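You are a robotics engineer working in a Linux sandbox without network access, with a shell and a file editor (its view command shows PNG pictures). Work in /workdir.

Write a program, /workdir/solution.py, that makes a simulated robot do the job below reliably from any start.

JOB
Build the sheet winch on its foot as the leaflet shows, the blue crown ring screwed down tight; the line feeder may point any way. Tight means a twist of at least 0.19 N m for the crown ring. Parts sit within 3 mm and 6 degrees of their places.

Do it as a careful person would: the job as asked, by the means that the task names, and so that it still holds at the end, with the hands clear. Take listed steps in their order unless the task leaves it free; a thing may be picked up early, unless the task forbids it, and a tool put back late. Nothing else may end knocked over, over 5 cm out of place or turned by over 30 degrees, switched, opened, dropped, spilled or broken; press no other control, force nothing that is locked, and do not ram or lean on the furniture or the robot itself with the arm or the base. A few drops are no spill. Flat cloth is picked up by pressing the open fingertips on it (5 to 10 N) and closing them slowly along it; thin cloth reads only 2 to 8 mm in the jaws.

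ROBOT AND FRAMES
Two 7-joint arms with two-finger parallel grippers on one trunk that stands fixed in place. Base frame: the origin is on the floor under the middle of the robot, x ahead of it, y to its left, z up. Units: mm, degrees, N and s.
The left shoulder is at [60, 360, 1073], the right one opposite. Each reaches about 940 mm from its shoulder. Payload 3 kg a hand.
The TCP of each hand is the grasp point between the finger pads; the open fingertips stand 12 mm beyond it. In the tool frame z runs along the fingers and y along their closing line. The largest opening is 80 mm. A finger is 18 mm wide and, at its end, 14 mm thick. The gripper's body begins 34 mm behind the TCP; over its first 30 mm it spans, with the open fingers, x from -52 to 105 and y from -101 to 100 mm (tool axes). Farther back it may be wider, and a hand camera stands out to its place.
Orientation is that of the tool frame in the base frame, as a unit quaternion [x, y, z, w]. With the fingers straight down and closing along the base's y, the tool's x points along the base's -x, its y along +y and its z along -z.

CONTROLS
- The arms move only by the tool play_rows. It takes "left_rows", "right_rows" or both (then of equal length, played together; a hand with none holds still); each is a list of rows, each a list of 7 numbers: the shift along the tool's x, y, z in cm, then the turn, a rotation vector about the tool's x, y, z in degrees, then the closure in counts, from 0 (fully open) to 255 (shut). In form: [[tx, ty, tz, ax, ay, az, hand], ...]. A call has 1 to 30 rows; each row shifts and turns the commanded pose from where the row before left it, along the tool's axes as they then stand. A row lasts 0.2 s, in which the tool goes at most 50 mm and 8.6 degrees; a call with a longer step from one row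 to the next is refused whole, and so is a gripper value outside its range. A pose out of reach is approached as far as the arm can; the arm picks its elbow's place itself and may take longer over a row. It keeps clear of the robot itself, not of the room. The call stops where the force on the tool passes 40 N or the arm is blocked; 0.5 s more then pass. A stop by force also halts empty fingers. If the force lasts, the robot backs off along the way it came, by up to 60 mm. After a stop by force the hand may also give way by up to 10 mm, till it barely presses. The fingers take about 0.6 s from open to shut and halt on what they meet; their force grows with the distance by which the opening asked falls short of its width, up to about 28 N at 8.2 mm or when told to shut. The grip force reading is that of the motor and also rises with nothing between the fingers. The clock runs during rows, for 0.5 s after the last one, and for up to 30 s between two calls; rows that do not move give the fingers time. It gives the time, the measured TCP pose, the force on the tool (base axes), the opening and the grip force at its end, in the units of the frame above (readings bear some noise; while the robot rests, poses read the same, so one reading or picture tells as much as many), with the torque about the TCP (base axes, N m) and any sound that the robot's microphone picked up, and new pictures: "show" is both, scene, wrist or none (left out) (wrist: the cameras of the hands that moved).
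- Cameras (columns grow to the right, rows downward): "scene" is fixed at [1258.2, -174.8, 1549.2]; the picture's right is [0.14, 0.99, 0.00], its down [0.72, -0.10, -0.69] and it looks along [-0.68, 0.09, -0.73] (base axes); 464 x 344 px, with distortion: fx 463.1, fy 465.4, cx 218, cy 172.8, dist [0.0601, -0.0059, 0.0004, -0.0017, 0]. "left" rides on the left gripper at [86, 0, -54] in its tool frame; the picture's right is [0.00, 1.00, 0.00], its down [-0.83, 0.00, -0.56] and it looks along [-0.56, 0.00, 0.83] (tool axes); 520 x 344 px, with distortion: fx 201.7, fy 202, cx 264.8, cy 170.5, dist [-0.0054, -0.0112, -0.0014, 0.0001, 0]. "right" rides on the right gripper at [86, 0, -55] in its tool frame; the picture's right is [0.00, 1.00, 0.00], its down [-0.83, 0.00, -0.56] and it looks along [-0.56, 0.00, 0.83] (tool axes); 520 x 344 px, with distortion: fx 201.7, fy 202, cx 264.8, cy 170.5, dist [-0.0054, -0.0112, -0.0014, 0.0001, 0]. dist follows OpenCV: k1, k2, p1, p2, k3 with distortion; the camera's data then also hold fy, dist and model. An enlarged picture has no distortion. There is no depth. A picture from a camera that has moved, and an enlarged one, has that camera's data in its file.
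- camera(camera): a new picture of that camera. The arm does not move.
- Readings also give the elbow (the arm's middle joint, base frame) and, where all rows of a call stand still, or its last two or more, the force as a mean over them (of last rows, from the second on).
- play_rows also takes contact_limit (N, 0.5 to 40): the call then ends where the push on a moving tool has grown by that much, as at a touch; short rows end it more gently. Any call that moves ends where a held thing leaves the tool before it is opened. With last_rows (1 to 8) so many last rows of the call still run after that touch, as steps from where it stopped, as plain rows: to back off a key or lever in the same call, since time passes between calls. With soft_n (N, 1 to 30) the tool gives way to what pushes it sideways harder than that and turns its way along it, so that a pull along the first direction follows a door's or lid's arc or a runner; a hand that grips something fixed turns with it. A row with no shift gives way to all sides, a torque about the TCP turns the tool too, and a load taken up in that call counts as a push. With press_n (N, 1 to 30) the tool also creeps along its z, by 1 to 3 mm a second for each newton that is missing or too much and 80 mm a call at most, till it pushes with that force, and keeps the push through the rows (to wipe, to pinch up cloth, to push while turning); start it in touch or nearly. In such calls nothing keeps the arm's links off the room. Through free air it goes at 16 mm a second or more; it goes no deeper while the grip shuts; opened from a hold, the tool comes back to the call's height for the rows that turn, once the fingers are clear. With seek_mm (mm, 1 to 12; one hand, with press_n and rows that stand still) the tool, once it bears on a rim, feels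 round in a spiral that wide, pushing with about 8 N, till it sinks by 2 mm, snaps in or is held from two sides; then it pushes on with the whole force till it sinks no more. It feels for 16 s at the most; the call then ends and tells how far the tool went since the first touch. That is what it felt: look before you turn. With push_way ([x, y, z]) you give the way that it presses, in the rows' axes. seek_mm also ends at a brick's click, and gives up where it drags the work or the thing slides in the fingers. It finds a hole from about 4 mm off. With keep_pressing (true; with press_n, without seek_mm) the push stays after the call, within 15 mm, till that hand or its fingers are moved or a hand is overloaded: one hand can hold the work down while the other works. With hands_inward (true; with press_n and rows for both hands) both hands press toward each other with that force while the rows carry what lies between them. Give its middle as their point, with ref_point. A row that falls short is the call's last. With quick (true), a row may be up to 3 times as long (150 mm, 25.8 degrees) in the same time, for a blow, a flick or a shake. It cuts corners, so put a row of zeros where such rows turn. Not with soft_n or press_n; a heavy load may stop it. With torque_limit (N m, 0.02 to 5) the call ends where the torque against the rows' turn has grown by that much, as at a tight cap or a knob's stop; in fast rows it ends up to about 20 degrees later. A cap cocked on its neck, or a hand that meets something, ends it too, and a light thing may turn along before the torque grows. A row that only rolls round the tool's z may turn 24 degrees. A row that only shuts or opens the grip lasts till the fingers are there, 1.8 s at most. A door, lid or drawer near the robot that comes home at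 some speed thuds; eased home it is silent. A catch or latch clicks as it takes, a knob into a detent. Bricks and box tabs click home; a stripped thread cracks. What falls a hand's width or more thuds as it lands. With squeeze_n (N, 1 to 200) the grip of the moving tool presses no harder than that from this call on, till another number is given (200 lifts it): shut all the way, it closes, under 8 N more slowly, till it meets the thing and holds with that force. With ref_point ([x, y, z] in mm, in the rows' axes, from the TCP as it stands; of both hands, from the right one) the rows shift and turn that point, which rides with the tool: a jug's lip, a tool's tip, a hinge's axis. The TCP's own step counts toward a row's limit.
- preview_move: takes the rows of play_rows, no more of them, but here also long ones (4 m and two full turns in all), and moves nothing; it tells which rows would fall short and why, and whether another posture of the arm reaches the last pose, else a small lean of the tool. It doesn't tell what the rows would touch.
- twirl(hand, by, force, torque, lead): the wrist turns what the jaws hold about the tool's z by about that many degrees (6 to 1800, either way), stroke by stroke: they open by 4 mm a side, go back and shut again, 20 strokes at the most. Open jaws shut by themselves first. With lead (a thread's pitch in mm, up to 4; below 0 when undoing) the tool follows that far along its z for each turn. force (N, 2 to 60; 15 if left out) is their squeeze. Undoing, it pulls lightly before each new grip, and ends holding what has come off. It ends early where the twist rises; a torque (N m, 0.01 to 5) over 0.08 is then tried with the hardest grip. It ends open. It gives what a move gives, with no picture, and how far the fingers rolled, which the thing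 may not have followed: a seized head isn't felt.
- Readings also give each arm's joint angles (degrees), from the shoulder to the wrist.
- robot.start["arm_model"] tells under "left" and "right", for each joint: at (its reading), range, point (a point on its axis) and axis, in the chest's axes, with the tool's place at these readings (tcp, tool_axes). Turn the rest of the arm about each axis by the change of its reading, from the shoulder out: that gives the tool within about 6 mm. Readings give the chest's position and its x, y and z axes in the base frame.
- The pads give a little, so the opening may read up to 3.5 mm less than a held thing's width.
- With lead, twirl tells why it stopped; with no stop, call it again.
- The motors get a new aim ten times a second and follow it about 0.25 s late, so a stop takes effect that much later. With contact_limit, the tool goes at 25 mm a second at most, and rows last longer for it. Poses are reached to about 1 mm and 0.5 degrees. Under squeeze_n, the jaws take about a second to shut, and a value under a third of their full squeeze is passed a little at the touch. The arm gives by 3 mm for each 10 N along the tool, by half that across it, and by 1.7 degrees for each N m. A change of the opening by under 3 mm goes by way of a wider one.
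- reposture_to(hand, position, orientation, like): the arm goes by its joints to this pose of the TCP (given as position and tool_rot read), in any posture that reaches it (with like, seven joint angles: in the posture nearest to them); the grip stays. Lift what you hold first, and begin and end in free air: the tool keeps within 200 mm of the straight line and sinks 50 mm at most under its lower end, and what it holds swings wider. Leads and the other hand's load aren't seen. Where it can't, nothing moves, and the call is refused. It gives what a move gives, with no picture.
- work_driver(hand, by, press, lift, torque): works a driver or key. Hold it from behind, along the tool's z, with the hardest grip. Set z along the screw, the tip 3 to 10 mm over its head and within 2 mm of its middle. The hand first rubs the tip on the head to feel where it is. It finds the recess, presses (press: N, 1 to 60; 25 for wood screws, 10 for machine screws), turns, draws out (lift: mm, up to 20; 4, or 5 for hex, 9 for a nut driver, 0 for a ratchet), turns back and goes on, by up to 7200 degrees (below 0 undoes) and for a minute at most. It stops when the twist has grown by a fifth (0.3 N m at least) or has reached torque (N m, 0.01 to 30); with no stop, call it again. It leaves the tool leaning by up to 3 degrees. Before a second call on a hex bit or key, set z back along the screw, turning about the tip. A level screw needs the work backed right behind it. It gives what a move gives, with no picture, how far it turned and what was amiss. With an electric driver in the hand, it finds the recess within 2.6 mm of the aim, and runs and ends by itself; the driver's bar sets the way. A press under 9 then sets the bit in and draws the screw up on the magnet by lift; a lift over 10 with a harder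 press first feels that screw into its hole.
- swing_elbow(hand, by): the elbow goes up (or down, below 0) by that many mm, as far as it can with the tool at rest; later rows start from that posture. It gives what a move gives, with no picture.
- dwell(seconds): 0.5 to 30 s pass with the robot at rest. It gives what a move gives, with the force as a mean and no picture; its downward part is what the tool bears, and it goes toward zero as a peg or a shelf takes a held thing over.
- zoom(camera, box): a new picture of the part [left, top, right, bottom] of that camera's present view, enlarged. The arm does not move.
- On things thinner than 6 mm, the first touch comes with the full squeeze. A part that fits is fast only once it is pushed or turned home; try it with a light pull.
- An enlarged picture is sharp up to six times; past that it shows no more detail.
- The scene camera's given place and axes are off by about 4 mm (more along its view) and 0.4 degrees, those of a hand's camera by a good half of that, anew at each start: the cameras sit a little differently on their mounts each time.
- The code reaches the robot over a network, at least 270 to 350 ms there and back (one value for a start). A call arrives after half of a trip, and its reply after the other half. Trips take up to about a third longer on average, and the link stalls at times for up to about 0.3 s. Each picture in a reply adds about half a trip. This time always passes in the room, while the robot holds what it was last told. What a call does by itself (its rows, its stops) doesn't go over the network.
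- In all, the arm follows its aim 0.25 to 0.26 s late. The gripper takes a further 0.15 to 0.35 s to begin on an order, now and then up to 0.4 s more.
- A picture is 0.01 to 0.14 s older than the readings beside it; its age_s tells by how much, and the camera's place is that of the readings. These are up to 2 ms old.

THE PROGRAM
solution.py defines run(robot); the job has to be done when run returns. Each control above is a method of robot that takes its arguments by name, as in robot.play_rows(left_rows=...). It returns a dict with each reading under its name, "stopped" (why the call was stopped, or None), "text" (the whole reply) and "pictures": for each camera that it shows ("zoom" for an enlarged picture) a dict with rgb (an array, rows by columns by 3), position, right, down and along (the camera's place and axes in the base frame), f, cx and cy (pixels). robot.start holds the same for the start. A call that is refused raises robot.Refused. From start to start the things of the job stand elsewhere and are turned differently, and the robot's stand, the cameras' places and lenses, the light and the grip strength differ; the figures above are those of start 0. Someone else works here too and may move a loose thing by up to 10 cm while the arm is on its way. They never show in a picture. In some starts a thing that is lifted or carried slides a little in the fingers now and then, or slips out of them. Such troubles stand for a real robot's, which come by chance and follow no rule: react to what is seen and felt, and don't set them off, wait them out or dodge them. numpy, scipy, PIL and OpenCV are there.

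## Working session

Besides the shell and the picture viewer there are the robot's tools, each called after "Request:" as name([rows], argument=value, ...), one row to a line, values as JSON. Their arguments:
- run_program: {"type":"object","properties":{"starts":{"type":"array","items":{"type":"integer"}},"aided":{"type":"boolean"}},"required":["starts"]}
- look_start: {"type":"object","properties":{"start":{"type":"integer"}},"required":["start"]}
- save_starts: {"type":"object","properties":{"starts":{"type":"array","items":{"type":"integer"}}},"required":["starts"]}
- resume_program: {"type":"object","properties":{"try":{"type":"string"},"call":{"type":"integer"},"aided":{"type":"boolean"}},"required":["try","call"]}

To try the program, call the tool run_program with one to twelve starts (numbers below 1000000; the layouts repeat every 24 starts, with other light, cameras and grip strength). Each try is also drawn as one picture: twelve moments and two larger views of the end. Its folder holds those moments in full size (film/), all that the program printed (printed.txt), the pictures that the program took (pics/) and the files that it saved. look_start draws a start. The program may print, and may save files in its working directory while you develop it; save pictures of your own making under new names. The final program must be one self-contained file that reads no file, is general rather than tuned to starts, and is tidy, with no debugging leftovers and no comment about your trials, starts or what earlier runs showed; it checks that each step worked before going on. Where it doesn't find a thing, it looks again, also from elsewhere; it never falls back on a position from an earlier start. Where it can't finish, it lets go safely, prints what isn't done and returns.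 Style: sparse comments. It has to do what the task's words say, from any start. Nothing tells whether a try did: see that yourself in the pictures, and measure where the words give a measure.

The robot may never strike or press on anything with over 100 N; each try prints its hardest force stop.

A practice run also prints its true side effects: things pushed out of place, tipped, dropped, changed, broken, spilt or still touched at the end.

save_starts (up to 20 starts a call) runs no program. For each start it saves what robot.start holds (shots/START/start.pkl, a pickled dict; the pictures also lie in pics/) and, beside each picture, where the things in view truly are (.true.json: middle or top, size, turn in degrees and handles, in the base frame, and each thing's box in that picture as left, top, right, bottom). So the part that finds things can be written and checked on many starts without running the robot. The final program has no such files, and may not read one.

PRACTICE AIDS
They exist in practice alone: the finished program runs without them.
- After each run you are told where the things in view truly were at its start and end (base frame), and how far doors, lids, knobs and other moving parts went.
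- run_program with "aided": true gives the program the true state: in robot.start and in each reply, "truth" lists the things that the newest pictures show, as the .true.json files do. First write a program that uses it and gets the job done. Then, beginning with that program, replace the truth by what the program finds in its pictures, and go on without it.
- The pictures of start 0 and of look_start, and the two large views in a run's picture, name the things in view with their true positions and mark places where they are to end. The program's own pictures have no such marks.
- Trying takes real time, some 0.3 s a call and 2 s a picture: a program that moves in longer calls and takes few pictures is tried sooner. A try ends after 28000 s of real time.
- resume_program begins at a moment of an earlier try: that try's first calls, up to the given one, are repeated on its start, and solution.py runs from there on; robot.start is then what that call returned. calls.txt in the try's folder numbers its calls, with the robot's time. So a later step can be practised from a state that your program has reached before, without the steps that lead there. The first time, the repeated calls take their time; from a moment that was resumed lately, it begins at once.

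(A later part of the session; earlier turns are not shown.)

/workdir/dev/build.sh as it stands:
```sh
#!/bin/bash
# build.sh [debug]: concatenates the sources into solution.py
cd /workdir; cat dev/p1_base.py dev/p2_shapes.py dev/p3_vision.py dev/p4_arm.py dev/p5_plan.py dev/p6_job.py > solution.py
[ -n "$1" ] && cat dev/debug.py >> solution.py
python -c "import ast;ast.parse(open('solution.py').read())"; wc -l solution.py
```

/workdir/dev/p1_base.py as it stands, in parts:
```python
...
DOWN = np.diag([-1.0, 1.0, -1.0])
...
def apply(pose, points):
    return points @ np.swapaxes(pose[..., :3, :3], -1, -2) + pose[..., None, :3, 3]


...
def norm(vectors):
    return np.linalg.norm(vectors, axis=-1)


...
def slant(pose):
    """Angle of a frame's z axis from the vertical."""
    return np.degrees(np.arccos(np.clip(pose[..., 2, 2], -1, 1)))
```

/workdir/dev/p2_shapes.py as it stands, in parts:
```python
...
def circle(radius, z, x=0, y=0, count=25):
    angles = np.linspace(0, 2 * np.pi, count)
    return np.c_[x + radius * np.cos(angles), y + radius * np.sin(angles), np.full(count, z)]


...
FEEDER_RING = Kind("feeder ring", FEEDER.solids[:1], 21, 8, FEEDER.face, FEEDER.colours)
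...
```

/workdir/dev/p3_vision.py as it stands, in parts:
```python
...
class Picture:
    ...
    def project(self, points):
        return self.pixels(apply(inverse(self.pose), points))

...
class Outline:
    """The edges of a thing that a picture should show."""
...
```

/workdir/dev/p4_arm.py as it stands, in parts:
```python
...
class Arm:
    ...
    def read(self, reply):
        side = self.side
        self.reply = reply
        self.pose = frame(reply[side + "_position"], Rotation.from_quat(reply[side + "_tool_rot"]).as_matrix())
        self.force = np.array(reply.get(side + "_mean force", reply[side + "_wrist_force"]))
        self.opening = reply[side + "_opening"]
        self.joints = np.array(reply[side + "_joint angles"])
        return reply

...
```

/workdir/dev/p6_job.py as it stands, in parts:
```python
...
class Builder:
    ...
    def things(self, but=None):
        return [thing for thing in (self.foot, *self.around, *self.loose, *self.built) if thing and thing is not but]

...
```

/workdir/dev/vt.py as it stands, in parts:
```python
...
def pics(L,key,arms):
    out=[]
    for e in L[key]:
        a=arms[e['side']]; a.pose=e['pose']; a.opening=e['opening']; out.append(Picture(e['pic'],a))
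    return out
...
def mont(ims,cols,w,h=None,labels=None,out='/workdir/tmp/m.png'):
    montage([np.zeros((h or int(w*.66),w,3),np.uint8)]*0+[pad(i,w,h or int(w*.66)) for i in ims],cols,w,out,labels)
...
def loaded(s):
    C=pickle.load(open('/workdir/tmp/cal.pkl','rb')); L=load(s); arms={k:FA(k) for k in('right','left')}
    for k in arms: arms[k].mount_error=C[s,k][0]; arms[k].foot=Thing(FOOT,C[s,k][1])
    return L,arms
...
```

```bash
cd /workdir && cat dev/p6_job.py
```

```text
# ---------------------------------------------------------------- the job

POST = Kind("post", [Tube(0, 13, 0, 148.2)], 13, 149)
POST_TOP = 148.2
# Each part with its seat in the foot's frame: the offset from the post and the height of its underside.
STEPS = [(PIN, -37, 12), (PIN, 37, 12), (GEAR, -37, 22), (GEAR, 37, 22), (THRUST, 0, 41), (CAGE, 0, 49),
         (SPACER, 0, 71), (CAGE, 0, 81), (DRUM, 0, 24), (JAW, 0, 104), (FEEDER, 0, 131), (SHAFT, 0, 22),
         (CROWN, 0, 145)]


class Builder:
    def __init__(self, robot):
        self.robot = robot
        self.arms = [Arm(robot, "right"), Arm(robot, "left")]
        self.active = None
        self.foot = None
        self.around, self.loose, self.built = [], [], []
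        self.ghosts, self.shunned = [], []
        self.surveys = 0

    def things(self, but=None):
        return [thing for thing in (self.foot, *self.around, *self.loose, *self.built) if thing and thing is not but]

    def other(self, arm):
        return self.arms[arm is self.arms[0]]

    # -------- moving

    def park(self, arm):
        pose = tool_pose([340, -350 * arm.sign, 1290], [0, 0, 0])
        if norm(arm.aim[:3, 3] - pose[:3, 3]) > 5:
            arm.go(raised(arm.aim, 1080))
            arm.go(pose)

    def use(self, arm):
        self.park(self.other(arm))
        self.active = arm

    def travel(self, arm, goal):
        """Up, across and down, as high as the hand and its load need."""
        balls = hand_balls(round(max(arm.opening, 80 * (1 - arm.closure / 255))))
        if arm.held:
            balls = np.vstack([balls, np.pad(arm.held.rim(), ((0, 0), (0, 1)))])
        for height in range(900, 1250, 25):
            corners = [raised(arm.aim, height), raised(goal, height)]
            centres = apply(np.concatenate([corners, arm.spaced(corners, 15, ease=False)]), balls[:, :3])
            if gaps(centres, balls[:, 3], self.things(), 30).min() > 20:
                break
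        for pose in (*corners, goal):
            arm.go(pose)

    def view(self, arm, thing, bearing, slope=30, distance=260, margin=20):
        """A picture of a thing from about this bearing (the hand's yaw), at this slope from the vertical."""
        angles = grid(np.arange(0, 360, 15), [0], np.arange(-20, 56, 8))
        tools = tool_pose(np.zeros(3), angles)
        cameras = tools @ CAMERA
        rim, things = thing.rim(), self.things(thing)
        eyes = (rim.max(0) + rim.min(0)) / 2 - distance * cameras[:, :3, 2]
        tools = raised(shifted(tools, eyes - cameras[:, :3, 3]), 925)
        costs = np.abs((angles[:, 0] - bearing + 180) % 360 - 180) / 15 + np.abs(slant(cameras @ turn("x", 180.0)) - slope) / 4
        costs += reach_costs(arm, tools, things) + np.where(hand_gaps(tools, 80, things, 30) > 20, 0, np.inf)
        best = np.argsort(costs)[:25]
        face = apply(thing.pose, thing.kind.face) + UP
        costs = costs[best] + [25 * hidden(face, (tool @ CAMERA)[:3, 3], things or [thing]).mean() for tool in tools[best]]
        if not np.isfinite(costs.min()):
            raise Trouble(f"the {arm.side} arm gets no view of the {thing.kind.name}")
        self.travel(arm, tools[best[costs.argmin()]])
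        return arm.look(rim, margin)

    # -------- finding

    def survey(self):
        """Looks over the whole bench with both hand cameras, each time from other places."""
        shift = [(0, 0), (25, 60), (-25, -60), (-10, 100)][self.surveys % 4]
        self.surveys += 1
        pictures = []
        for arm in self.arms if self.active is not self.arms[1] else self.arms[::-1]:
            self.use(arm)
            arm.set_opening(80)
            for x, yaw, tilt in ((450, 0, 22), (780, 180 * arm.sign, 32)):
                tool = tool_pose(np.zeros(3), [yaw, 0, tilt])
                eye = [x + shift[0], -arm.sign * (140 + shift[1]), 1170]
                self.travel(arm, shifted(tool, eye - (tool @ CAMERA)[:3, 3]))
                pictures += [arm.picture([left, top, left + 200, top + 132]) for left in (65, 255) for top in (0, 112)]
        if self.foot is None or self.arms[0].foot is None or self.arms[1].foot is None:
            self.find_foot(pictures)
        self.identify(pictures)

    def find_foot(self, pictures):
        found = Overhead(pictures, (650, 0), 520).find(FOOT, standing(np.arange(0, 180, 3)), 1, [], lambda guess: True)
        if not found:
            raise Trouble("the foot is not in sight")
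        self.foot = found[0]
        for arm in (self.active, self.other(self.active)):
            self.use(arm)
            views = [self.view(arm, self.foot, bearing * arm.sign, slope, 380, 0)
                     for bearing, slope in ((0, 38), (70, 30), (130, 22), (195, 5))]
            foot = calibrate(arm, self.foot, views)
            if foot.match < 0.35:
                raise Trouble(f"the {arm.side} camera does not make out the foot")
            arm.foot = foot
        self.foot = self.active.foot

    def identify(self, pictures):
        overhead = Overhead(pictures, self.foot.place, 540)
        yaw = rotation_vector(self.foot.pose[:3, :3])[2]
        rests = {LEAFLET: standing(yaw + grid([0, 180], np.arange(-12, 13, 1.5)).sum(1)),
                 BLOCK: standing(np.arange(0, 360, 3)), FEEDER: ring_rests()}
        wanted = [LEAFLET, BLOCK, PUMP] + [kind for kind, _, _ in STEPS[len(self.built):]]
        self.around, self.loose = [], []
        for kind in (LEAFLET, BLOCK, DRUM, PUMP, JAW, CROWN, SPACER, THRUST, GEAR, FEEDER, CAGE, PIN):
            if kind in wanted:
                found = overhead.find(kind, rests.get(kind, standing()), wanted.count(kind), self.things(), self.plausible)
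                (self.loose if kind in GRIPS else self.around).extend(found)
        for block in self.around:
            if block.kind is BLOCK and SHAFT in wanted:
                self.loose.append(Thing(SHAFT, block.pose @ frame([10, 0, 4])))
        missing = {kind.name for kind in wanted if kind is not PUMP
                   and sum(thing.kind is kind for thing in self.things()) < wanted.count(kind) + sum(
                       thing.kind is kind for thing in self.built)}
        if missing & {LEAFLET.name, BLOCK.name, DRUM.name}:
            raise Trouble("not in sight: " + ", ".join(sorted(missing)))

    def plausible(self, guess):
        if guess.kind is LEAFLET:
            return -400 < apply(inverse(guess.pose), self.foot.place[None])[0, 1] < -100
        return not any(ghost.kind is guess.kind and norm(ghost.place - guess.place) < 8 for ghost in self.ghosts)

    def replace(self, old, new):
        self.loose[self.loose.index(old)] = new
        return new

    def study_feeder(self, feeder):
        """Close views from three sides give the feeder's whole pose."""
        arm = min(self.arms, key=lambda arm: norm(arm.shoulder - feeder.place))
        self.use(arm)
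        views = [self.view(arm, feeder, bearing * arm.sign, 28, 290, 30) for bearing in (20, 110, 200)]
        ring = feeder.pose if feeder.pose[2, 2] > 0 else feeder.pose @ frame(8 * UP) @ turn("x", 180.0)
        seen = fit_feeder(Thing(FEEDER, ring), views, self.things(feeder))
        if seen.match < 0.3:
            raise Trouble("the line feeder is not where it was")
        return self.replace(feeder, seen)

    # -------- handling

    def take(self, arm, part, grip, posed):
        """Picks a part up; `posed` is the part with the spin that suits the grip."""
        others = self.things(part)
        tool = posed.pose @ grip.tool
        way = unit(UP - tool[2, 1] * tool[:3, 1])
        depth = np.clip((posed.rim() @ way).max() - tool[:3, 3] @ way + 14, 10, 45)
        arm.set_opening(grip.opening)
        self.travel(arm, shifted(tool, (depth + 22) * way))
        picture = arm.look(posed.rim())
        spread = [2, 2, 0.7, 1.5, 1.5, 1.5] if part.kind is FEEDER else [2, 2, 0, 0, 0, 0]
        seen = refine(posed, [picture], spread, others)
        if seen.match < 0.25 or off_colour(seen, [picture], others) > 0.2:
            self.ghosts.append(part)
            raise Trouble(f"the {part.kind.name} is not where it was")
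        self.shunned.append((arm.side, tool))
        tool = seen.pose @ grip.tool
        for gap in (depth + 4, 5, 0):
            arm.expect(arm.creep(shifted(tool, gap * way), 6))
        arm.expect(arm.fingers(0))
        if abs(arm.opening + 1 - grip.width) > 3:
            arm.fingers(grip.opening)
            raise Trouble(f"the fingers missed the {part.kind.name}")
        self.loose.remove(part)
        arm.held = Thing(part.kind, inverse(grip.tool))
        arm.expect(arm.move(shifted(arm.aim, 30 * way), 8))

    def look_in_hand(self, arm):
        """Measures how the part sits between the fingers. Returns how far its edges have moved."""
        before = Thing(arm.held.kind, arm.pose @ arm.held.pose)
        picture = arm.look(before.rim(), 15)
        seen = refine(before, [picture], [2, 0.3, 2, 1, 3, float(before.kind is FEEDER)], self.things(),
                      arm.pose @ frame([0, 0, 6]), 14)
        if seen.match < 0.2 or arm.opening < 5:
            raise Trouble(f"the {before.kind.name} is not as it was between the fingers")
        arm.held = Thing(seen.kind, inverse(arm.pose) @ seen.pose)
        return norm(seen.rim() - before.rim()).max()

    def goal(self, arm, step):
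        kind, x, z = STEPS[step]
        guide = {PIN: 22, GEAR: 39}.get(kind, POST_TOP)
        return Goal(arm.foot.pose @ frame([x, 0, z]) @ SPINS, guide - z, None if x else Thing(POST, arm.foot.pose))

    def free_spots(self, arm, kind, but=None):
        """Poses for a part on bare bench near the foot."""
        spots = apply(self.foot.pose, grid(np.arange(-260, 261, 20), np.arange(-200, 201, 20), [0]))
        spots = spots[norm((spots - self.foot.place)[:, :2]) < 270]
        room = np.min([thing.distance(spots + 5 * UP, 150) for thing in self.things(but)], axis=0)
        rest = frame([-12, 0, 7.2]) @ turn("y", -19.5) if kind is FEEDER else np.eye(4)
        return Goal((frame(spots[np.argsort(-room)[:4]])[:, None] @ SPINS[::2] @ rest).reshape(-1, 4, 4))

    def put(self, arm, goal):
        """Brings the held part to its goal, lets go and lifts the hand."""
        kind = arm.held.kind
        for attempt in range(5):
            grip = Grip(inverse(arm.held.pose), arm.opening + 1, 0)
            (cost,), (pose,) = places(arm, kind, goal, [grip], self.things())
            if not np.isfinite(cost):
                raise Trouble(f"the {kind.name} cannot reach its place as it is held")
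            over = shifted(pose @ grip.tool, (goal.entry + 16) * UP)
            if norm(over[:3, 3] - arm.pose[:3, 3]) > 15 or np.abs(over - arm.pose)[:3, :3].max() > 0.15:
                self.travel(arm, over)
            if self.look_in_hand(arm) < 4 and self.lower(arm, pose, goal):
                break
        else:
            raise Trouble(f"the {kind.name} does not go into its place")
        arm.expect(arm.fingers(grip.opening))
        arm.held = None
        arm.go(shifted(arm.aim, 40 * UP))
        return Thing(kind, pose)

    def lower(self, arm, pose, goal):
        """Lowers the held part along its guide; if it catches, lifts it again and returns False."""
        grip = Grip(inverse(arm.held.pose), arm.opening + 1, 0)
        tool, drop = pose @ grip.tool, goal.drop(grip)

        def height():
            return (arm.pose @ arm.held.pose)[2, 3] - pose[2, 3]

        for gap in (9, 3):
            stopped = arm.creep(shifted(tool, (goal.entry + gap) * UP), 6)
            if stopped:
                break
        else:
            stopped = arm.creep(shifted(tool, (drop or -2.5) * UP), 8)
        if stopped and arm.opening > 5 and goal.entry - 4 < height() < goal.entry + 3 and height() > drop + 3:
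            arm.play([arm.aim] * 3, press_n=9, seek_mm=4, push_way=(-UP @ arm.pose[:3, :3]).tolist())
            if drop + 2 < height() < goal.entry - 3:
                arm.creep(shifted(arm.pose, ((drop or -2.5) - height()) * UP), 8)
        if arm.opening < 5:
            raise Trouble(f"the {arm.held.kind.name} slipped out")
        if height() < drop + 2.5:
            return True
        arm.expect(arm.move(shifted(arm.pose, (goal.entry + 16 - height()) * UP), 8))
        return False

    def carry(self, part, goal_for):
        """Takes a part to the goal that `goal_for(arm)` names, by the arm and the grip that suit best."""
        things, plans = self.things(part), []
        for arm in self.arms:
            options = picks(arm, part, things, self.shunned)
            if options:
                costs, _ = places(arm, part.kind, goal_for(arm), [grip for _, grip, _ in options], things)
                plans += [(cost + more + 2 * (arm is not self.active), arm, grip, posed)
                          for (cost, grip, posed), more in zip(options, costs) if np.isfinite(more)]
        if not plans:
            raise Trouble(f"no grip suits the {part.kind.name}")
        _, arm, grip, posed = min(plans, key=lambda plan: plan[0])
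        self.use(arm)
        self.take(arm, part, grip, posed)
        return self.put(arm, goal_for(arm))

    def seated(self, arm, part):
        """Looks whether a part sits at the height of its seat."""
        picture = self.view(arm, part, arm.angles(arm.aim)[0])
        others = self.things(part)
        spread = [0.6, 0.6, 2, 1, 1, 3 * (part.kind is FEEDER)]
        seen = refine(part, [picture], spread, others)
        return seen.match > 0.25 and abs(seen.place[2] - part.place[2]) < 2.5

    def fit(self, step):
        kind = STEPS[step][0]
        parts = [thing for thing in self.loose if thing.kind is kind]
        if not parts:
            raise Trouble(f"the {kind.name} is not in sight")
        part = max(parts, key=lambda part: part.match)
        if kind is FEEDER:
            part = self.study_feeder(part)
        part = self.carry(part, lambda arm: self.goal(arm, step))
        if not self.seated(self.active, part):
            raise Trouble(f"the {kind.name} does not sit in its place")
        self.built.append(part)
        self.shunned.clear()

    def tighten(self):
        arm, crown = self.active, self.built[-1]
        grip = GRIPS[CROWN][1]
        options = [(*best_poses(arm, arm.foot.pose @ frame([0, 0, STEPS[-1][2]]) @ SPINS, [grip], self.things(crown)), arm) for arm in self.arms]
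        _, (best,), arm = min(options, key=lambda option: option[0][0])
        self.use(arm)
        tool = arm.foot.pose @ frame([0, 0, STEPS[-1][2]]) @ SPINS[best] @ grip.tool
        arm.set_opening(grip.opening)
        self.travel(arm, shifted(tool, 35 * UP))
        for gap in (20, 5, 0):
            arm.expect(arm.creep(shifted(tool, gap * UP), 6))
        reply = arm.read(self.robot.twirl(hand=arm.side, by=1500, force=15, torque=0.3, lead=2))
        print(reply["text"])
        arm.aim = arm.pose
        arm.set_opening(70)
        arm.go(shifted(arm.aim, 40 * UP))

    def run(self):
        self.survey()
        for step in range(len(STEPS)):
            self.fit(step)
        self.tighten()
        for arm in self.arms:
            self.park(arm)


def run(robot):
    Builder(robot).run()
```

View /workdir/start0/pics/000_scene.png

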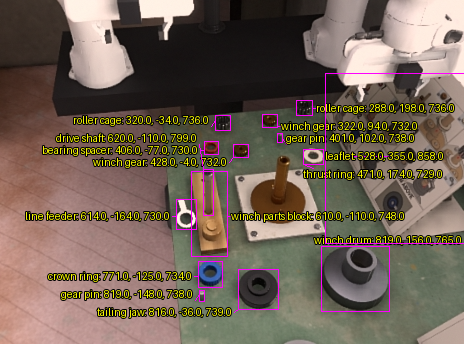

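```bash
cd /workdir && cat dev/vt.py dev/data.py dev/t16.py dev/mont.py; ls runs | tail -30; cat shots/0/pics/*scene.true.json | head -c 2500
```

```text
import sys,time; sys.path.insert(0,'/workdir/dev')
from data import *
for f in ('p1_base','p2_shapes','p3_vision'): exec(compile(open('/workdir/dev/%s.py'%f).read(),f,'exec'))
np.set_printoptions(precision=2,suppress=True,linewidth=200)
class FA:
    def __init__(s,side): s.side=side; s.mount_error=np.eye(4); s.opening=80; s.pose=np.eye(4)
def pics(L,key,arms):
    out=[]
    for e in L[key]:
        a=arms[e['side']]; a.pose=e['pose']; a.opening=e['opening']; out.append(Picture(e['pic'],a))
    return out
def overlay(p,things,k=1,others=(),crop=None):
    im=cv2.resize(np.ascontiguousarray(p.rgb),None,fx=k,fy=k,interpolation=cv2.INTER_CUBIC); allp=[]
    for t in things:
        o=Outline(p,t,[x for x in others if x is not t]); uv=(p.project(apply(t.pose,o.points))+.5)*k-.5
        for (u,v),w in zip(uv,norm(o.pattern)): cv2.circle(im,(int(u*4),int(v*4)),4,(255,0,255) if w>.5 else (0,255,255),-1,cv2.LINE_AA,2)
        allp.append(uv)
    if crop:
        uv=np.vstack(allp)
        if len(uv):
            lo=np.maximum(uv.min(0)-crop,0).astype(int); hi=(uv.max(0)+crop).astype(int); im=im[lo[1]:hi[1],lo[0]:hi[0]]
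    return im
def mont(ims,cols,w,h=None,labels=None,out='/workdir/tmp/m.png'):
    montage([np.zeros((h or int(w*.66),w,3),np.uint8)]*0+[pad(i,w,h or int(w*.66)) for i in ims],cols,w,out,labels)
def pad(im,w,h):
    k=min(w/im.shape[1],h/im.shape[0]); r=cv2.resize(im,(max(1,int(im.shape[1]*k)),max(1,int(im.shape[0]*k))),interpolation=cv2.INTER_AREA if k<1 else cv2.INTER_CUBIC)
    o=np.zeros((h,w,3),np.uint8); o[:r.shape[0],:r.shape[1]]=r; return o
def cal_all(starts=None,show=False):
    out={}
    for s in starts or logs():
        L=load(s); arms={k:FA(k) for k in('right','left')}; P=pics(L,'calib',arms)
        for k,a in arms.items():
            ps=[p for p in P if p.arm is a]
            f=calibrate(a,Thing(FOOT,frame([*(L['foot'][:2] if s!=6 else (610,150)),TABLE])@turn('z',90.*(s in(5,10,15)))),ps)
            if show: print(s,k[0],len(ps),f.place[:2],rotation_vector(f.pose[:3,:3])[2].round(1),round(f.match,2),a.mount_error[:3,3],rotation_vector(a.mount_error[:3,:3]))
            out[s,k]=(a.mount_error,f.pose)
    pickle.dump(out,open('/workdir/tmp/cal.pkl','wb')); return out
def loaded(s):
    C=pickle.load(open('/workdir/tmp/cal.pkl','rb')); L=load(s); arms={k:FA(k) for k in('right','left')}
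    for k in arms: arms[k].mount_error=C[s,k][0]; arms[k].foot=Thing(FOOT,C[s,k][1])
    return L,arms
def circ(r,z,x=0,y=0,n=48):
    a=np.linspace(0,2*np.pi,n,endpoint=False); o=np.c_[np.cos(a),np.sin(a),0*a]
    return np.array([x,y,z])+r*o, np.c_[-o[:,1],o[:,0],0*a], o
def line(a,b,o,n=20):
    p=np.linspace(a,b,n+2)[1:-1]; return p,np.tile(unit(np.array(b,float)-a),(n,1)),np.tile(np.array(o,float),(n,1))
def scan(views,edge,da=np.arange(-3,3.01,.1),db=np.arange(-4,4.01,.25),way2=UP,top=2):
    """views: (picture, thing). returns peaks of (d_out, d_z, score)"""
    P,T,O=edge; G=grid(da,db); S=np.zeros(len(G)); n=0
    for p,t in views:
        W=apply(t.pose,P); eye=p.pose[:3,3]; ok=p.covers(W)&~hidden(W+2.5*unit(eye-W),eye,[t,p.hand])
        if ok.sum()<3: continue
        pat=edge_pattern(p.project(apply(t.pose,P+T))-p.project(W))[ok]
        Q=P[ok][None]+G[:,0,None,None]*O[ok][None]+G[:,1,None,None]*np.array(way2)
        S+=sample(p.field(0),p.project(apply(t.pose,Q.reshape(-1,3))).reshape(len(G),-1,2)).reshape(len(G),-1)@pat.ravel(); n+=ok.sum()
    S=(S/max(n,1)).reshape(len(da),len(db)).astype(np.float32); pk=np.flatnonzero((S==cv2.dilate(S,np.ones((5,5)))).ravel()); pk=pk[np.argsort(-S.ravel()[pk])][:top]
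    return ' | '.join('%+.2f %+.2f (%.2f)'%(*G[i],S.ravel()[i]) for i in pk)
NAMES={'gear pin':PIN,'winch gear':GEAR,'roller cage':CAGE,'thrust ring':THRUST,'bearing spacer':SPACER,'winch drum':DRUM,'tailing jaw':JAW,'drive shaft':SHAFT,'crown ring':CROWN,'winch parts block':BLOCK,'pump housing':PUMP,'line feeder':FEEDER}
def truths(L):
    T={}
    for t in L['start']['truth']+L['truth']:
        if not any(n==t['name'] and norm(np.array(c)-t['centre'])<6 for n,c in T): T[t['name'],tuple(t['centre'])]=t
    return list(T.values())
def true_thing(t):
    k=NAMES[t['name']]; return Thing(k,frame([*t['centre'][:2],729 if k is SHAFT else TABLE])@turn('z',float(t['yaw'])))
import pickle,glob,re,numpy as np,cv2
def logs():
    fs={int(re.search(r'start(\d+)',f).group(1)):f for f in sorted(glob.glob('/workdir/runs/01[123]_start*/log.pkl'))}
    return dict(sorted(fs.items()))
def load(s): return pickle.load(open(logs()[s],'rb'))
def montage(ims,cols,w,out='/workdir/tmp/m.png',labels=None):
    h=int(w*ims[0].shape[0]/ims[0].shape[1]); o=[]
    for i,im in enumerate(ims):
        k=min(w/im.shape[1],h/im.shape[0]); r=cv2.resize(np.ascontiguousarray(im[:,:,::-1]),(int(im.shape[1]*k),int(im.shape[0]*k)),interpolation=cv2.INTER_AREA if k<1 else cv2.INTER_CUBIC)
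        c=np.zeros((h,w,3),np.uint8); c[:r.shape[0],:r.shape[1]]=r
        if labels: cv2.putText(c,str(labels[i]),(3,13),0,.45,(0,0,0),3); cv2.putText(c,str(labels[i]),(3,13),0,.45,(0,255,255),1)
        o.append(c)
    while len(o)%cols: o.append(o[0]*0)
    cv2.imwrite(out,np.vstack([np.hstack(o[i:i+cols]) for i in range(0,len(o),cols)]))
exec(open('/workdir/dev/vt.py').read())
for f in ('p4_arm','p5_plan','p6_job'): exec(compile(open('/workdir/dev/%s.py'%f).read(),f,'exec'))
import json
class R: pass
FOOTS={5:(750,-10,90),10:(750,-10,90),15:(750,-10,90),6:(610,150,0),19:(610,150,0),16:(610,100,0)}
F=pickle.load(open('/workdir/tmp/feed.pkl','rb'))
print(CAMERA.round(2)) if len(sys.argv)<2 else 0
for s in map(int,sys.argv[1:]):
    L=load(s); r=R(); r.start=L['start']; B=Builder(r); x,y,a=FOOTS.get(s,(610,50,0)); B.foot=Thing(FOOT,frame([x,y,TABLE])@turn('z',float(a)))
    for arm in B.arms: arm.foot=B.foot
    T=truths(L)
    if s==10: T.append(dict(name='leaflet',centre=[1074,24],yaw=-90))
    for t in T:
        if t['name']=='leaflet': B.around.append(Thing(LEAFLET,frame([*t['centre'][:2],TABLE])@turn('z',float(t['yaw']))@frame([0,-96,0])))
        elif t['name']=='line feeder': B.loose.append(Thing(FEEDER,F[s]))
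        elif t['name'] in NAMES: th=true_thing(t); (B.loose if th.kind in GRIPS else B.around).append(th)
    out=[];t0=time.time()
    for step,(k,_,_) in enumerate(STEPS):
        part=[t for t in B.loose if t.kind is k][0]; things=B.things(part); plans=[]; n=[]
        for arm in B.arms:
            o=picks(arm,part,things,[]); n.append(len(o))
            if o:
                g=B.goal(arm,step); c,ps=places(arm,k,g,[x[1] for x in o],things)
                plans+=[(x[0]+m,x[0],arm,x[1],x[2],p,g.drop(x[1])) for x,m,p in zip(o,c,ps) if np.isfinite(m)]
        if plans:
            c,c1,arm,grip,posed,pose,drop=min(plans,key=lambda p:p[0]); out.append('%s %s%.0f+%.0f t%.0f%s'%(k.name.split()[-1][:3],arm.side[0],c1,c-c1,arm.angles(pose@grip.tool)[2],' d%d'%drop if drop else ''))
        else: out.append('%s NONE%s@%s'%(k.name,n,part.place[:2].round())); pose=B.goal(B.arms[0],step).poses[0]
        B.loose.remove(part); B.built.append(Thing(k,pose))
    print(s,'|'.join(out),'%.0fs'%(time.time()-t0))
import sys,cv2,numpy as np,glob
# usage: mont.py cols scale files...
cols=int(sys.argv[1]); sc=float(sys.argv[2]); fs=sys.argv[3:]
W,H=int(520*sc),int(344*sc)
ims=[]
for f in fs:
    im=cv2.imread(f); k=min(W/im.shape[1],H/im.shape[0])
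    im=cv2.resize(im,(int(im.shape[1]*k),int(im.shape[0]*k)),interpolation=cv2.INTER_CUBIC if k>1 else cv2.INTER_AREA)
    o=np.zeros((H,W,3),np.uint8); o[:im.shape[0],:im.shape[1]]=im
    lab='/'.join([p for p in f.split('/') if p not in('runs','pics','shots','tmp')])
    cv2.putText(o,lab,(3,12),0,0.4,(0,0,0),3); cv2.putText(o,lab,(3,12),0,0.4,(0,255,255),1)
    ims.append(o)
while len(ims)%cols: ims.append(np.zeros((H,W,3),np.uint8))
cv2.imwrite('/workdir/tmp/m.png',np.vstack([np.hstack(ims[i:i+cols]) for i in range(0,len(ims),cols)]))
002_start1
003_start4
004_start4
005_start4
006_start4
007_start4
008_start4
009_start4
010_start4
011_start5
011_start9
012_start0
012_start10
012_start11
012_start13
012_start15
012_start16
012_start17
012_start19
012_start2
012_start3
012_start4
012_start6
{"time_s": 0.0, "things": [{"name": "gear pin", "centre": [819.0, -148.0, 738.0], "size": [10.0, 10.0, 27.0], "yaw": 82.0, "tilt": 0, "foot_top_z": [725.0, 752.0], "box": [199, 290, 204, 301]}, {"name": "winch gear", "centre": [428.0, -4.0, 732.0], "size": [38.0, 38.0, 14.0], "yaw": -59.0, "tilt": 0, "foot_top_z": [725.0, 739.0], "box": [233, 144, 248, 157]}, {"name": "roller cage", "centre": [288.0, 198.0, 736.0], "size": [40.0, 40.0, 22.0], "yaw": 133.0, "tilt": 0, "foot_top_z": [725.0, 747.0], "box": [296, 100, 312, 115]}, {"name": "gear pin", "centre": [401.0, 102.0, 738.0], "size": [10.0, 10.0, 27.0], "yaw": 89.0, "tilt": 0, "foot_top_z": [725.0, 752.0], "box": [277, 133, 282, 142]}, {"name": "winch gear", "centre": [322.0, 94.0, 732.0], "size": [38.0, 38.0, 14.0], "yaw": -146.0, "tilt": 0, "foot_top_z": [725.0, 739.0], "box": [262, 114, 277, 127]}, {"name": "roller cage", "centre": [320.0, -34.0, 736.0], "size": [40.0, 40.0, 22.0], "yaw": -68.0, "tilt": 0, "foot_top_z": [725.0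, 747.0], "box": [215, 115, 230, 130]}, {"name": "thrust ring", "centre": [471.0, 174.0, 729.0], "size": [50.0, 50.0, 8.0], "yaw": -103.0, "tilt": 0, "foot_top_z": [725.0, 733.0], "box": [303, 149, 323, 164]}, {"name": "bearing spacer", "centre": [406.0, -77.0, 730.0], "size": [37.0, 37.0, 10.0], "yaw": -17.0, "tilt": 0, "foot_top_z": [725.0, 735.0], "box": [204, 141, 218, 154]}, {"name": "winch drum", "centre": [819.0, 156.0, 765.0], "size": [126.0, 126.0, 80.0], "yaw": -10.0, "tilt": 0, "foot_top_z": [725.0, 805.0], "box": [321, 246, 389, 311]}, {"name": "tailing jaw", "centre": [816.0, -36.0, 739.0], "size": [76.0, 76.0, 27.0], "yaw": 164.0, "tilt": 0, "foot_top_z": [725.0, 752.0], "box": [238, 269, 278, 309]}, {"name": "line feeder", "centre": [614.0, -164.0, 730.0], "size": [68.0, 42.0, 31.0], "yaw": -171.0, "tilt": 20, "foot_top_z": [704.0, 756.0], "box": [176, 199, 196, 229]}, {"name": "drive shaft", "centre": [620.0, -110.0, 799.0], "size": [21.0, 21.0, 140.0], "yaw": 0.0, "tilt": 0, "foot_top_z": [729.0, 869.0], "box": [203, 169, 213, 215]}, {"name": "crown ring", "centre": [771.0, -125.0, 734.0], "size": [48.0, 48.0, 18.0], "yaw": -4.0, "tilt": 0, "foot_top_z": [725.0, 743.0], "box": [198, 261, 222, 287]}, {"name": "leaflet", "centre": [528.0, 355.0, 858.0], "size": [420.0, 193.0, 265.0], "yaw": 3.0, "tilt": 0, "foot_top_z": [725.0, 990.0], "box": [325, 73, 466, 243]}, {"name": "winch parts block", "centre": [610.0, -110.0, 748.0], "size": [220.0, 56.0, 47.0], "yaw": 0
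```

```bash
cd /workdir && cat > dev/debug.py <<'EOF'


# ======== development wrapper (not part of the final program)
import time as _time, traceback as _tb, pickle as _pk, os as _os, json as _json
np.set_printoptions(precision=1, suppress=True, linewidth=220)
_D = dict(n=0, t=0.0, depth=0, log=open("log.txt", "w", buffering=1), ov=0, truth=[], t0=_time.time())


def _log(*a):
    print("%6.1f #%-4d" % (_D["t"], _D["n"]) + " " * _D["depth"], *a, file=_D["log"])


def _fmt(v):
    if isinstance(v, Thing):
        return "%s@%s tilt%.0f m%.2f" % (v.kind.name, v.place, slant(v.pose), v.match)
    if isinstance(v, Arm):
        return v.side
    if isinstance(v, Kind):
        return v.name
    if isinstance(v, Grip):
        return "grip(w%.0f)" % v.width
    if isinstance(v, np.ndarray) and v.shape == (4, 4):
        return "%s%s" % (v[:3, 3], Rotation.from_matrix(DOWN @ v[:3, :3]).as_euler("ZXY", degrees=True).round() * [-1, 1, 1])
    if isinstance(v, (float, np.floating)):
        return "%.2f" % v
    if isinstance(v, (list, tuple)) and len(v) < 5:
        return "(" + ", ".join(_fmt(x) for x in v) + ")"
    if isinstance(v, (int, str, bool, np.bool_, type(None))):
        return str(v)
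    return type(v).__name__


class _Robot:
    def __init__(self, robot):
        self._r, self.start, self.Refused = robot, robot.start, robot.Refused

    def __getattr__(self, name):
        f = getattr(self._r, name)

        def call(**k):
            r = f(**k)
            _D["n"] += 1
            _D["t"] = r.get("time", _D["t"])
            if r.get("truth"):
                _D["truth"] = r["truth"]
            side = "left" if "left_rows" in k or k.get("hand") == "left" else "right"
            opts = {a: b for a, b in k.items() if not a.endswith("_rows")}
            if name != "zoom" and (opts or r.get("stopped") or "sound" in r.get("text", "")):
                extra = [l for l in r["text"].split("\n") if ":" not in l[:26] or l.startswith(("sound", "stop", "note"))]
                _log("·", name[:5], side[0], opts, "p", r.get(side + "_position"), "F", r.get(side + "_wrist_force"), "o", r.get(side + "_opening"),
                     "STOP " + r["stopped"][:40] if r.get("stopped") else "", " | ".join(extra)[:400])
            return r
        return call


def _wrap(cls, name):
    f = getattr(cls, name)

    def g(self, *a, **k):
        _log(">", name, ", ".join(_fmt(x) for x in a))
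        _D["depth"] += 1
        t0 = _time.process_time()
        try:
            r = f(self, *a, **k)
        except Exception as e:
            _log("!!", name, repr(e))
            raise
        finally:
            _D["depth"] -= 1
        if r is not None or _time.process_time() - t0 > 3:
            _log("<", name, _fmt(r), "cpu%.0f" % (_time.process_time() - t0))
        if name == "identify":
            for t in self.things():
                _log("   ", _fmt(t))
        return r
    setattr(cls, name, g)


def _overlay(p, thing, others):
    im = np.ascontiguousarray(p.rgb[:, :, ::-1]).copy()
    o = Outline(p, thing, others)
    for (u, v), w in zip(p.project(apply(thing.pose, o.points)), norm(o.pattern)):
        cv2.circle(im, (int(u * 4), int(v * 4)), 4, (255, 0, 255) if w > .5 else (255, 255, 0), -1, cv2.LINE_AA, 2)
    return im


_refine = refine


def refine(thing, pictures, spread, others=(), about=None, rounds=10):
    r = _refine(thing, pictures, spread, others, about, rounds)
    if len(pictures) <= 4 and r.kind is not FEEDER_RING:
        _D["ov"] += 1
        _log("~ ov%03d" % _D["ov"], _fmt(r), "moved", r.place - thing.place)
        cv2.imwrite("ov%03d.jpg" % _D["ov"], _overlay(pictures[0], r, others))
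        with open("ov%03d.pkl" % _D["ov"], "wb") as f:
            _pk.dump(dict(pics=[dict(jpg=cv2.imencode(".png", p.rgb)[1], given=p.given, lens=p.lens, tool=p.tool, mount=p.arm.mount_error, opening=p.arm.opening, side=p.arm.side)
                                for p in pictures], kind=thing.kind.name, start=thing.pose, result=r.pose, spread=spread, about=about,
                          others=[(t.kind.name, t.pose) for t in others], truth=_D["truth"]), f)
    return r


for _n in [n for n in vars(Builder) if not n.startswith("_") and n not in
           ("things", "other", "park", "use", "plausible", "replace", "goal", "free_spots", "run", "view", "travel")]:
    if callable(getattr(Builder, _n)):
        _wrap(Builder, _n)


def run(robot):
    b = Builder(_Robot(robot))
    try:
        b.run()
    except Exception:
        _log(_tb.format_exc())
        print(_tb.format_exc()[-300:])
    _log("end; real %.0f s, cpu %.0f s" % (_time.time() - _D["t0"], _time.process_time()))
    print("built", len(b.built), "t", _D["t"])
EOF
bash dev/build.sh debug
```

```text
1221 solution.py
```

Request:
run_program(starts=[4], aided=true)

```text
start 4: the program ran to its end; ended at 128 s after 53 calls; force stops 0; side effects: wn pin0 is still touched; picture: runs/013_start4/film.png
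truly, at the start (base frame, mm): gear pin middle [408.0, 48.0, 738.0], turned 178.0 degrees; winch gear middle [329.0, 90.0, 732.0], turned -40.0 degrees; roller cage middle [427.0, -29.0, 736.0], turned -172.0 degrees; gear pin middle [481.0, -12.0, 738.0], turned 117.0 degrees; winch gear middle [436.0, -125.0, 732.0], turned -100.0 degrees; roller cage middle [457.0, 174.0, 736.0], turned 97.0 degrees; thrust ring middle [543.0, 208.0, 729.0], turned 177.0 degrees; bearing spacer middle [467.0, 51.0, 730.0], turned 119.0 degrees; winch drum middle [812.0, 133.0, 765.0], turned -19.0 degrees; tailing jaw middle [791.0, -123.0, 739.0], turned 4.0 degrees; line feeder middle [643.0, 215.0, 730.0], turned -89.0 degrees; drive shaft middle [614.0, -109.0, 799.0], turned 0.0 degrees; crown ring middle [828.0, -22.0, 734.0], turned 11.0 degrees; leaflet middle [676.0, 367.0, 858.0], turned -2.0 degrees; winch parts block middle [604.0, -109.0, 748.0], turned 0.0 degrees
truly, at the end (base frame, mm): gear pin middle [573.0, 48.0, 774.0], turned 119.0 degrees; winch gear middle [329.0, 90.0, 732.0], turned -40.0 degrees; roller cage middle [427.0, -29.0, 736.0], turned -172.0 degrees; gear pin middle [481.0, -12.0, 738.0], turned 117.0 degrees; winch gear middle [436.0, -125.0, 732.0], turned -100.0 degrees; roller cage middle [457.0, 174.0, 736.0], turned 97.0 degrees; thrust ring middle [543.0, 208.0, 729.0], turned 177.0 degrees; bearing spacer middle [467.0, 51.0, 730.0], turned 119.0 degrees; winch drum middle [812.0, 133.0, 765.0], turned -19.0 degrees; tailing jaw middle [791.0, -123.0, 739.0], turned 4.0 degrees; line feeder middle [643.0, 215.0, 730.0], turned -89.0 degrees; drive shaft middle [614.0, -109.0, 799.0], turned 0.0 degrees; crown ring middle [828.0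, -22.0, 734.0], turned 11.0 degrees; winch parts block middle [604.0, -109.0, 748.0], turned 0.0 degrees; leaflet middle [676.0, 367.0, 858.0], turned -2.0 degrees; pump housing middle [985.0, 2.0, 753.0], turned 0.0 degrees
l_for(arm))
           ~~~~~~~~^^^^^^^^^^^^^^^^^^^^
  File "solution.py", line 1168, in g
    r = f(self, *a, **k)
  File "solution.py", line 1001, in put
    raise Trouble(f"the {kind.name} cannot reach its place as it is held")
<run_path>.Trouble: the gear pin cannot reach its place as it is held

built 0 t 127.0
```

```bash
cd /workdir && cat runs/013_start4/log.txt | cut -c1-260; ls runs/013_start4
```

```text
   0.0 #0    > survey 
  36.6 #24    > find_foot list
  86.3 #41    < find_foot None cpu11
  86.3 #41    > identify list
  86.3 #41    < identify None cpu19
  86.3 #41        foot@[609.   49.5 725. ] tilt0 m0.67
  86.3 #41        leaflet@[672.8 274.6 725. ] tilt0 m0.66
  86.3 #41        parts block@[ 602.6 -108.8  725. ] tilt0 m0.46
  86.3 #41        pump housing@[984.5  10.6 725. ] tilt0 m0.50
  86.3 #41        drum@[811.6 133.2 725. ] tilt0 m0.56
  86.3 #41        tailing jaw@[ 790.1 -122.9  725. ] tilt0 m0.63
  86.3 #41        crown ring@[826.7 -21.9 725. ] tilt0 m0.67
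  86.3 #41        bearing spacer@[466.4  50.7 725. ] tilt0 m0.64
  86.3 #41        thrust ring@[542.3 207.8 725. ] tilt0 m0.67
  86.3 #41        gear@[ 435.5 -126.   725. ] tilt0 m0.52
  86.3 #41        gear@[328.   89.5 725. ] tilt0 m0.52
  86.3 #41        line feeder@[641.6 229.7 732.2] tilt20 m0.48
  86.3 #41        roller cage@[456.4 174.  725. ] tilt0 m0.54
  86.3 #41        roller cage@[426.4 -29.2 725. ] tilt0 m0.52
  86.3 #41        gear pin@[407.4  48.3 725. ] tilt0 m0.53
  86.3 #41        gear pin@[480.6 -11.8 725. ] tilt0 m0.50
  86.3 #41        drive shaft@[ 612.6 -108.8  729. ] tilt0 m0.00
  86.3 #41   < survey None cpu30
  86.3 #41   > fit 0
  86.3 #41    > carry gear pin@[407.4  48.3 725. ] tilt0 m0.53, function
  86.3 #41     > take right, gear pin@[407.4  48.3 725. ] tilt0 m0.53, grip(w10), gear pin@[407.4  48.3 725. ] tilt0 m0.00
 111.8 #44      ~ ov001 gear pin@[406.9  46.3 725. ] tilt0 m0.49 moved [-0.5 -2.1  0. ]
 114.0 #45      · play_ r {'contact_limit': 6} p [403.7, 46.6, 769.6] F [0.7, -0.2, -1.0] o 20.2  right joints allow a turn about the tool's z of: [300.0, -60.0]
 115.6 #46      · play_ r {'contact_limit': 6} p [402.6, 45.6, 757.0] F [-0.2, 0.0, -1.3] o 20.2  right joints allow a turn about the tool's z of: [300.0, -60.0]
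 116.8 #47      · play_ r {'contact_limit': 6} p [404.5, 44.9, 749.9] F [-0.7, -0.2, -0.7] o 20.2  right joints allow a turn about the tool's z of: [300.0, -60.0]
 120.1 #49     > put right, Goal
 127.0 #52      > look_in_hand right
 127.0 #53       ~ ov002 gear pin@[572.8  46.4 762.8] tilt4 m0.50 moved [ 0.6 -2.5  2.1]
 127.0 #53      < look_in_hand 5.17 cpu0
 127.0 #53      !! put Trouble('the gear pin cannot reach its place as it is held')
 127.0 #53     !! carry Trouble('the gear pin cannot reach its place as it is held')
 127.0 #53    !! fit Trouble('the gear pin cannot reach its place as it is held')
 127.0 #53   Traceback (most recent call last):
  File "solution.py", line 1216, in run
    b.run()
    ~~~~~^^
  File "solution.py", line 1097, in run
    self.fit(step)
    ~~~~~~~~^^^^^^
  File "solution.py", line 1168, in g
    r = f(self, *a, **k)
  File "solution.py", line 1071, in fit
    part = self.carry(part, lambda arm: self.goal(arm, step))
  File "solution.py", line 1168, in g
    r = f(self, *a, **k)
  File "solution.py", line 1053, in carry
    return self.put(arm, goal_for(arm))
           ~~~~~~~~^^^^^^^^^^^^^^^^^^^^
  File "solution.py", line 1168, in g
    r = f(self, *a, **k)
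  File "solution.py", line 1001, in put
    raise Trouble(f"the {kind.name} cannot reach its place as it is held")
<run_path>.Trouble: the gear pin cannot reach its place as it is held

 127.0 #53   end; real 168 s, cpu 32 s
calls.txt
film
film.png
log.txt
ov001.jpg
ov001.pkl
ov002.jpg
ov002.pkl
pics
printed.txt
solution.py
```

```bash
cd /workdir && python dev/mont.py 2 1 runs/013_start4/ov001.jpg runs/013_start4/ov002.jpg
```

```text
(no output)
```

View /workdir/tmp/m.png

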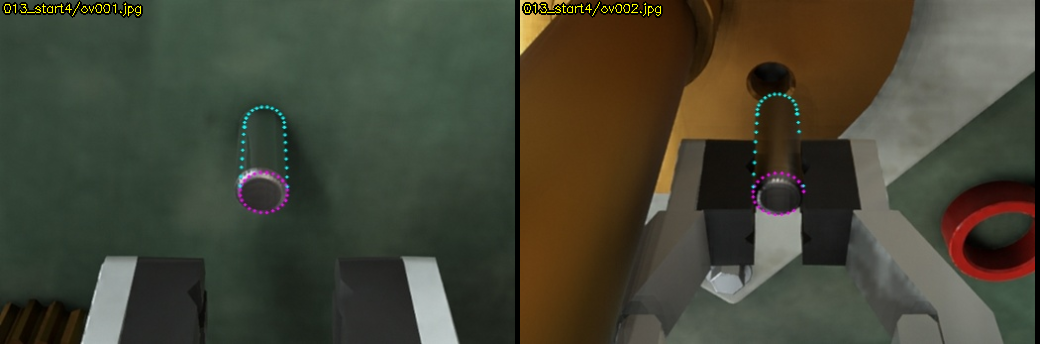

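```bash
cd /workdir && cat dev/collect.py | tail -60; cat > dev/t18.py <<'EOF'
exec(open('/workdir/dev/vt.py').read())
L,arms=loaded(4)
P=pics(L,'fingers',arms)
print([(e['side'],e['opening'],e['pic']['f']) for e in L['fingers']])
mont([p.rgb for p in P],2,520)
EOF
python dev/t18.py
```

```text
import pickle,time,os
SEEN=set()
def cam_pose(C,yaw,tilt):
    T=tool_pose([0,0,0],[yaw,0,tilt]); return shifted(T,np.array(C)-T[:3,:3]@[86,0,-55])
AL=np.array([-0.5626,0,0.8268])
def proj(pic,P):
    P=np.atleast_2d(P)-pic['position']; z=P@pic['along']
    return np.c_[pic['cx']+pic['f']*(P@pic['right'])/z,pic['cy']+pic['f']*(P@pic['down'])/z]
def run(robot):
    arms={s:Arm(robot,s) for s in('right','left')}
    log={'start':robot.start,'survey':[],'calib':[],'feeder':[],'fingers':[],'part':[],'ik':[]}
    t0=time.time()
    def go(a,T):
        s=a.move(T)
        q,_,room=a.solve(T[None])
    def shot(a,key,box):
        r=robot.zoom(camera=a.side,box=[int(round(v)) for v in box]); log[key].append(dict(side=a.side,pose=a.pose,opening=a.opening,pic=r['pictures']['zoom'],box=box)); return r
    def around(a,key,P,half):
        c=robot.start['pictures'][a.side]
        v=apply(inverse(a.pose),np.array([P]))[0]-[86,0,-55]; z=v@AL
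        u=c['cx']+c['f']*v[1]/z; w=c['cy']+c['f']*(v@[-.8268,0,-.5626])/z; r=max(c['f']*half/z,28.7)
        return shot(a,key,[max(0,u-r*1.51),max(0,w-r),min(520,u+r*1.51),min(344,w+r)])
    park={s:tool_pose([330,-a.sign*400,1200],[0,0,0]) for s,a in arms.items()}
    go(arms['left'],park['left'])
    truth=robot.start['truth']; foot=None
    for s,a in arms.items():
        for x,yaw in ((430,0),(770,180*a.sign)):
            go(a,cam_pose([x,-140*a.sign,1160],yaw,25))
            for u in(65,255):
                for v in(0,118): r=shot(a,'survey',[u,v,u+200,v+132])
        truth=r['truth']
        if foot is None:
            G=grid(np.arange(300,950,4),np.arange(-350,350,4),[747]); sc=np.zeros(len(G)); n=np.zeros(len(G))
            for e in log['survey']:
                uv=np.round(proj(e['pic'],G)).astype(int); im=e['pic']['rgb'].astype(float)
                ok=(uv[:,0]>=0)&(uv[:,0]<im.shape[1])&(uv[:,1]>=0)&(uv[:,1]<im.shape[0])
                c=im[uv[ok,1],uv[ok,0]]; sc[ok]+=(c[:,0]>1.15*c[:,1])&(c[:,2]<.6*c[:,1])&(c[:,1]>.4*c[:,0]); n[ok]+=1
            m=(sc/np.maximum(n,1)).reshape(len(np.arange(300,950,4)),-1).astype(np.float32)
            k=np.hypot(*np.mgrid[-20:21,-20:21])*4; k=((k<60)*1.-((k>64)&(k<80))).astype(np.float32)
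            foot=G[cv2.filter2D(m,-1,k).argmax()]; log['foot']=foot
        def view(P,dist,yaw,tilts,off=0):
            for tilt in tilts:
                T=tool_pose([0,0,0],[yaw,0,tilt]); C=np.array(P)-dist*(T[:3,:3]@unit(AL+[0,off,0]))
                T=cam_pose(C,yaw,tilt)
                if T[2,3]<1025: T=shifted(T,[0,0,1025-T[2,3]])
                if a.solve(T[None])[2][0]>8: go(a,T); return True
        for yaw,tilts,off in ((180,(35,30),0),(130,(15,25),.3),(70,(10,0,-10),-.3),(0,(-5,-15),0)):
            if view(foot+[0,0,50],340,yaw*a.sign,tilts,off*a.sign): around(a,'calib',foot+[0,0,45],105)
        shot(a,'fingers',[150,200,380,344])
        f=[t for t in truth if t['name']=='line feeder'][0]
        if (f['centre'][1]<foot[1])==(s=='right'):
            for yaw,tilts in ((0,(0,-10)),(90,(10,0,-10)),(180,(15,25,35,45))):
                if view(f['centre'],360,yaw*a.sign,tilts): around(a,'feeder',f['centre'],55)
        go(a,park[s])
    log['truth']=truth
    log['start']={k:v for k,v in robot.start.items()}

    pickle.dump(log,open('log.pkl','wb'))
[('right', 80.2, 445.9), ('left', 79.8, 445.9)]
```

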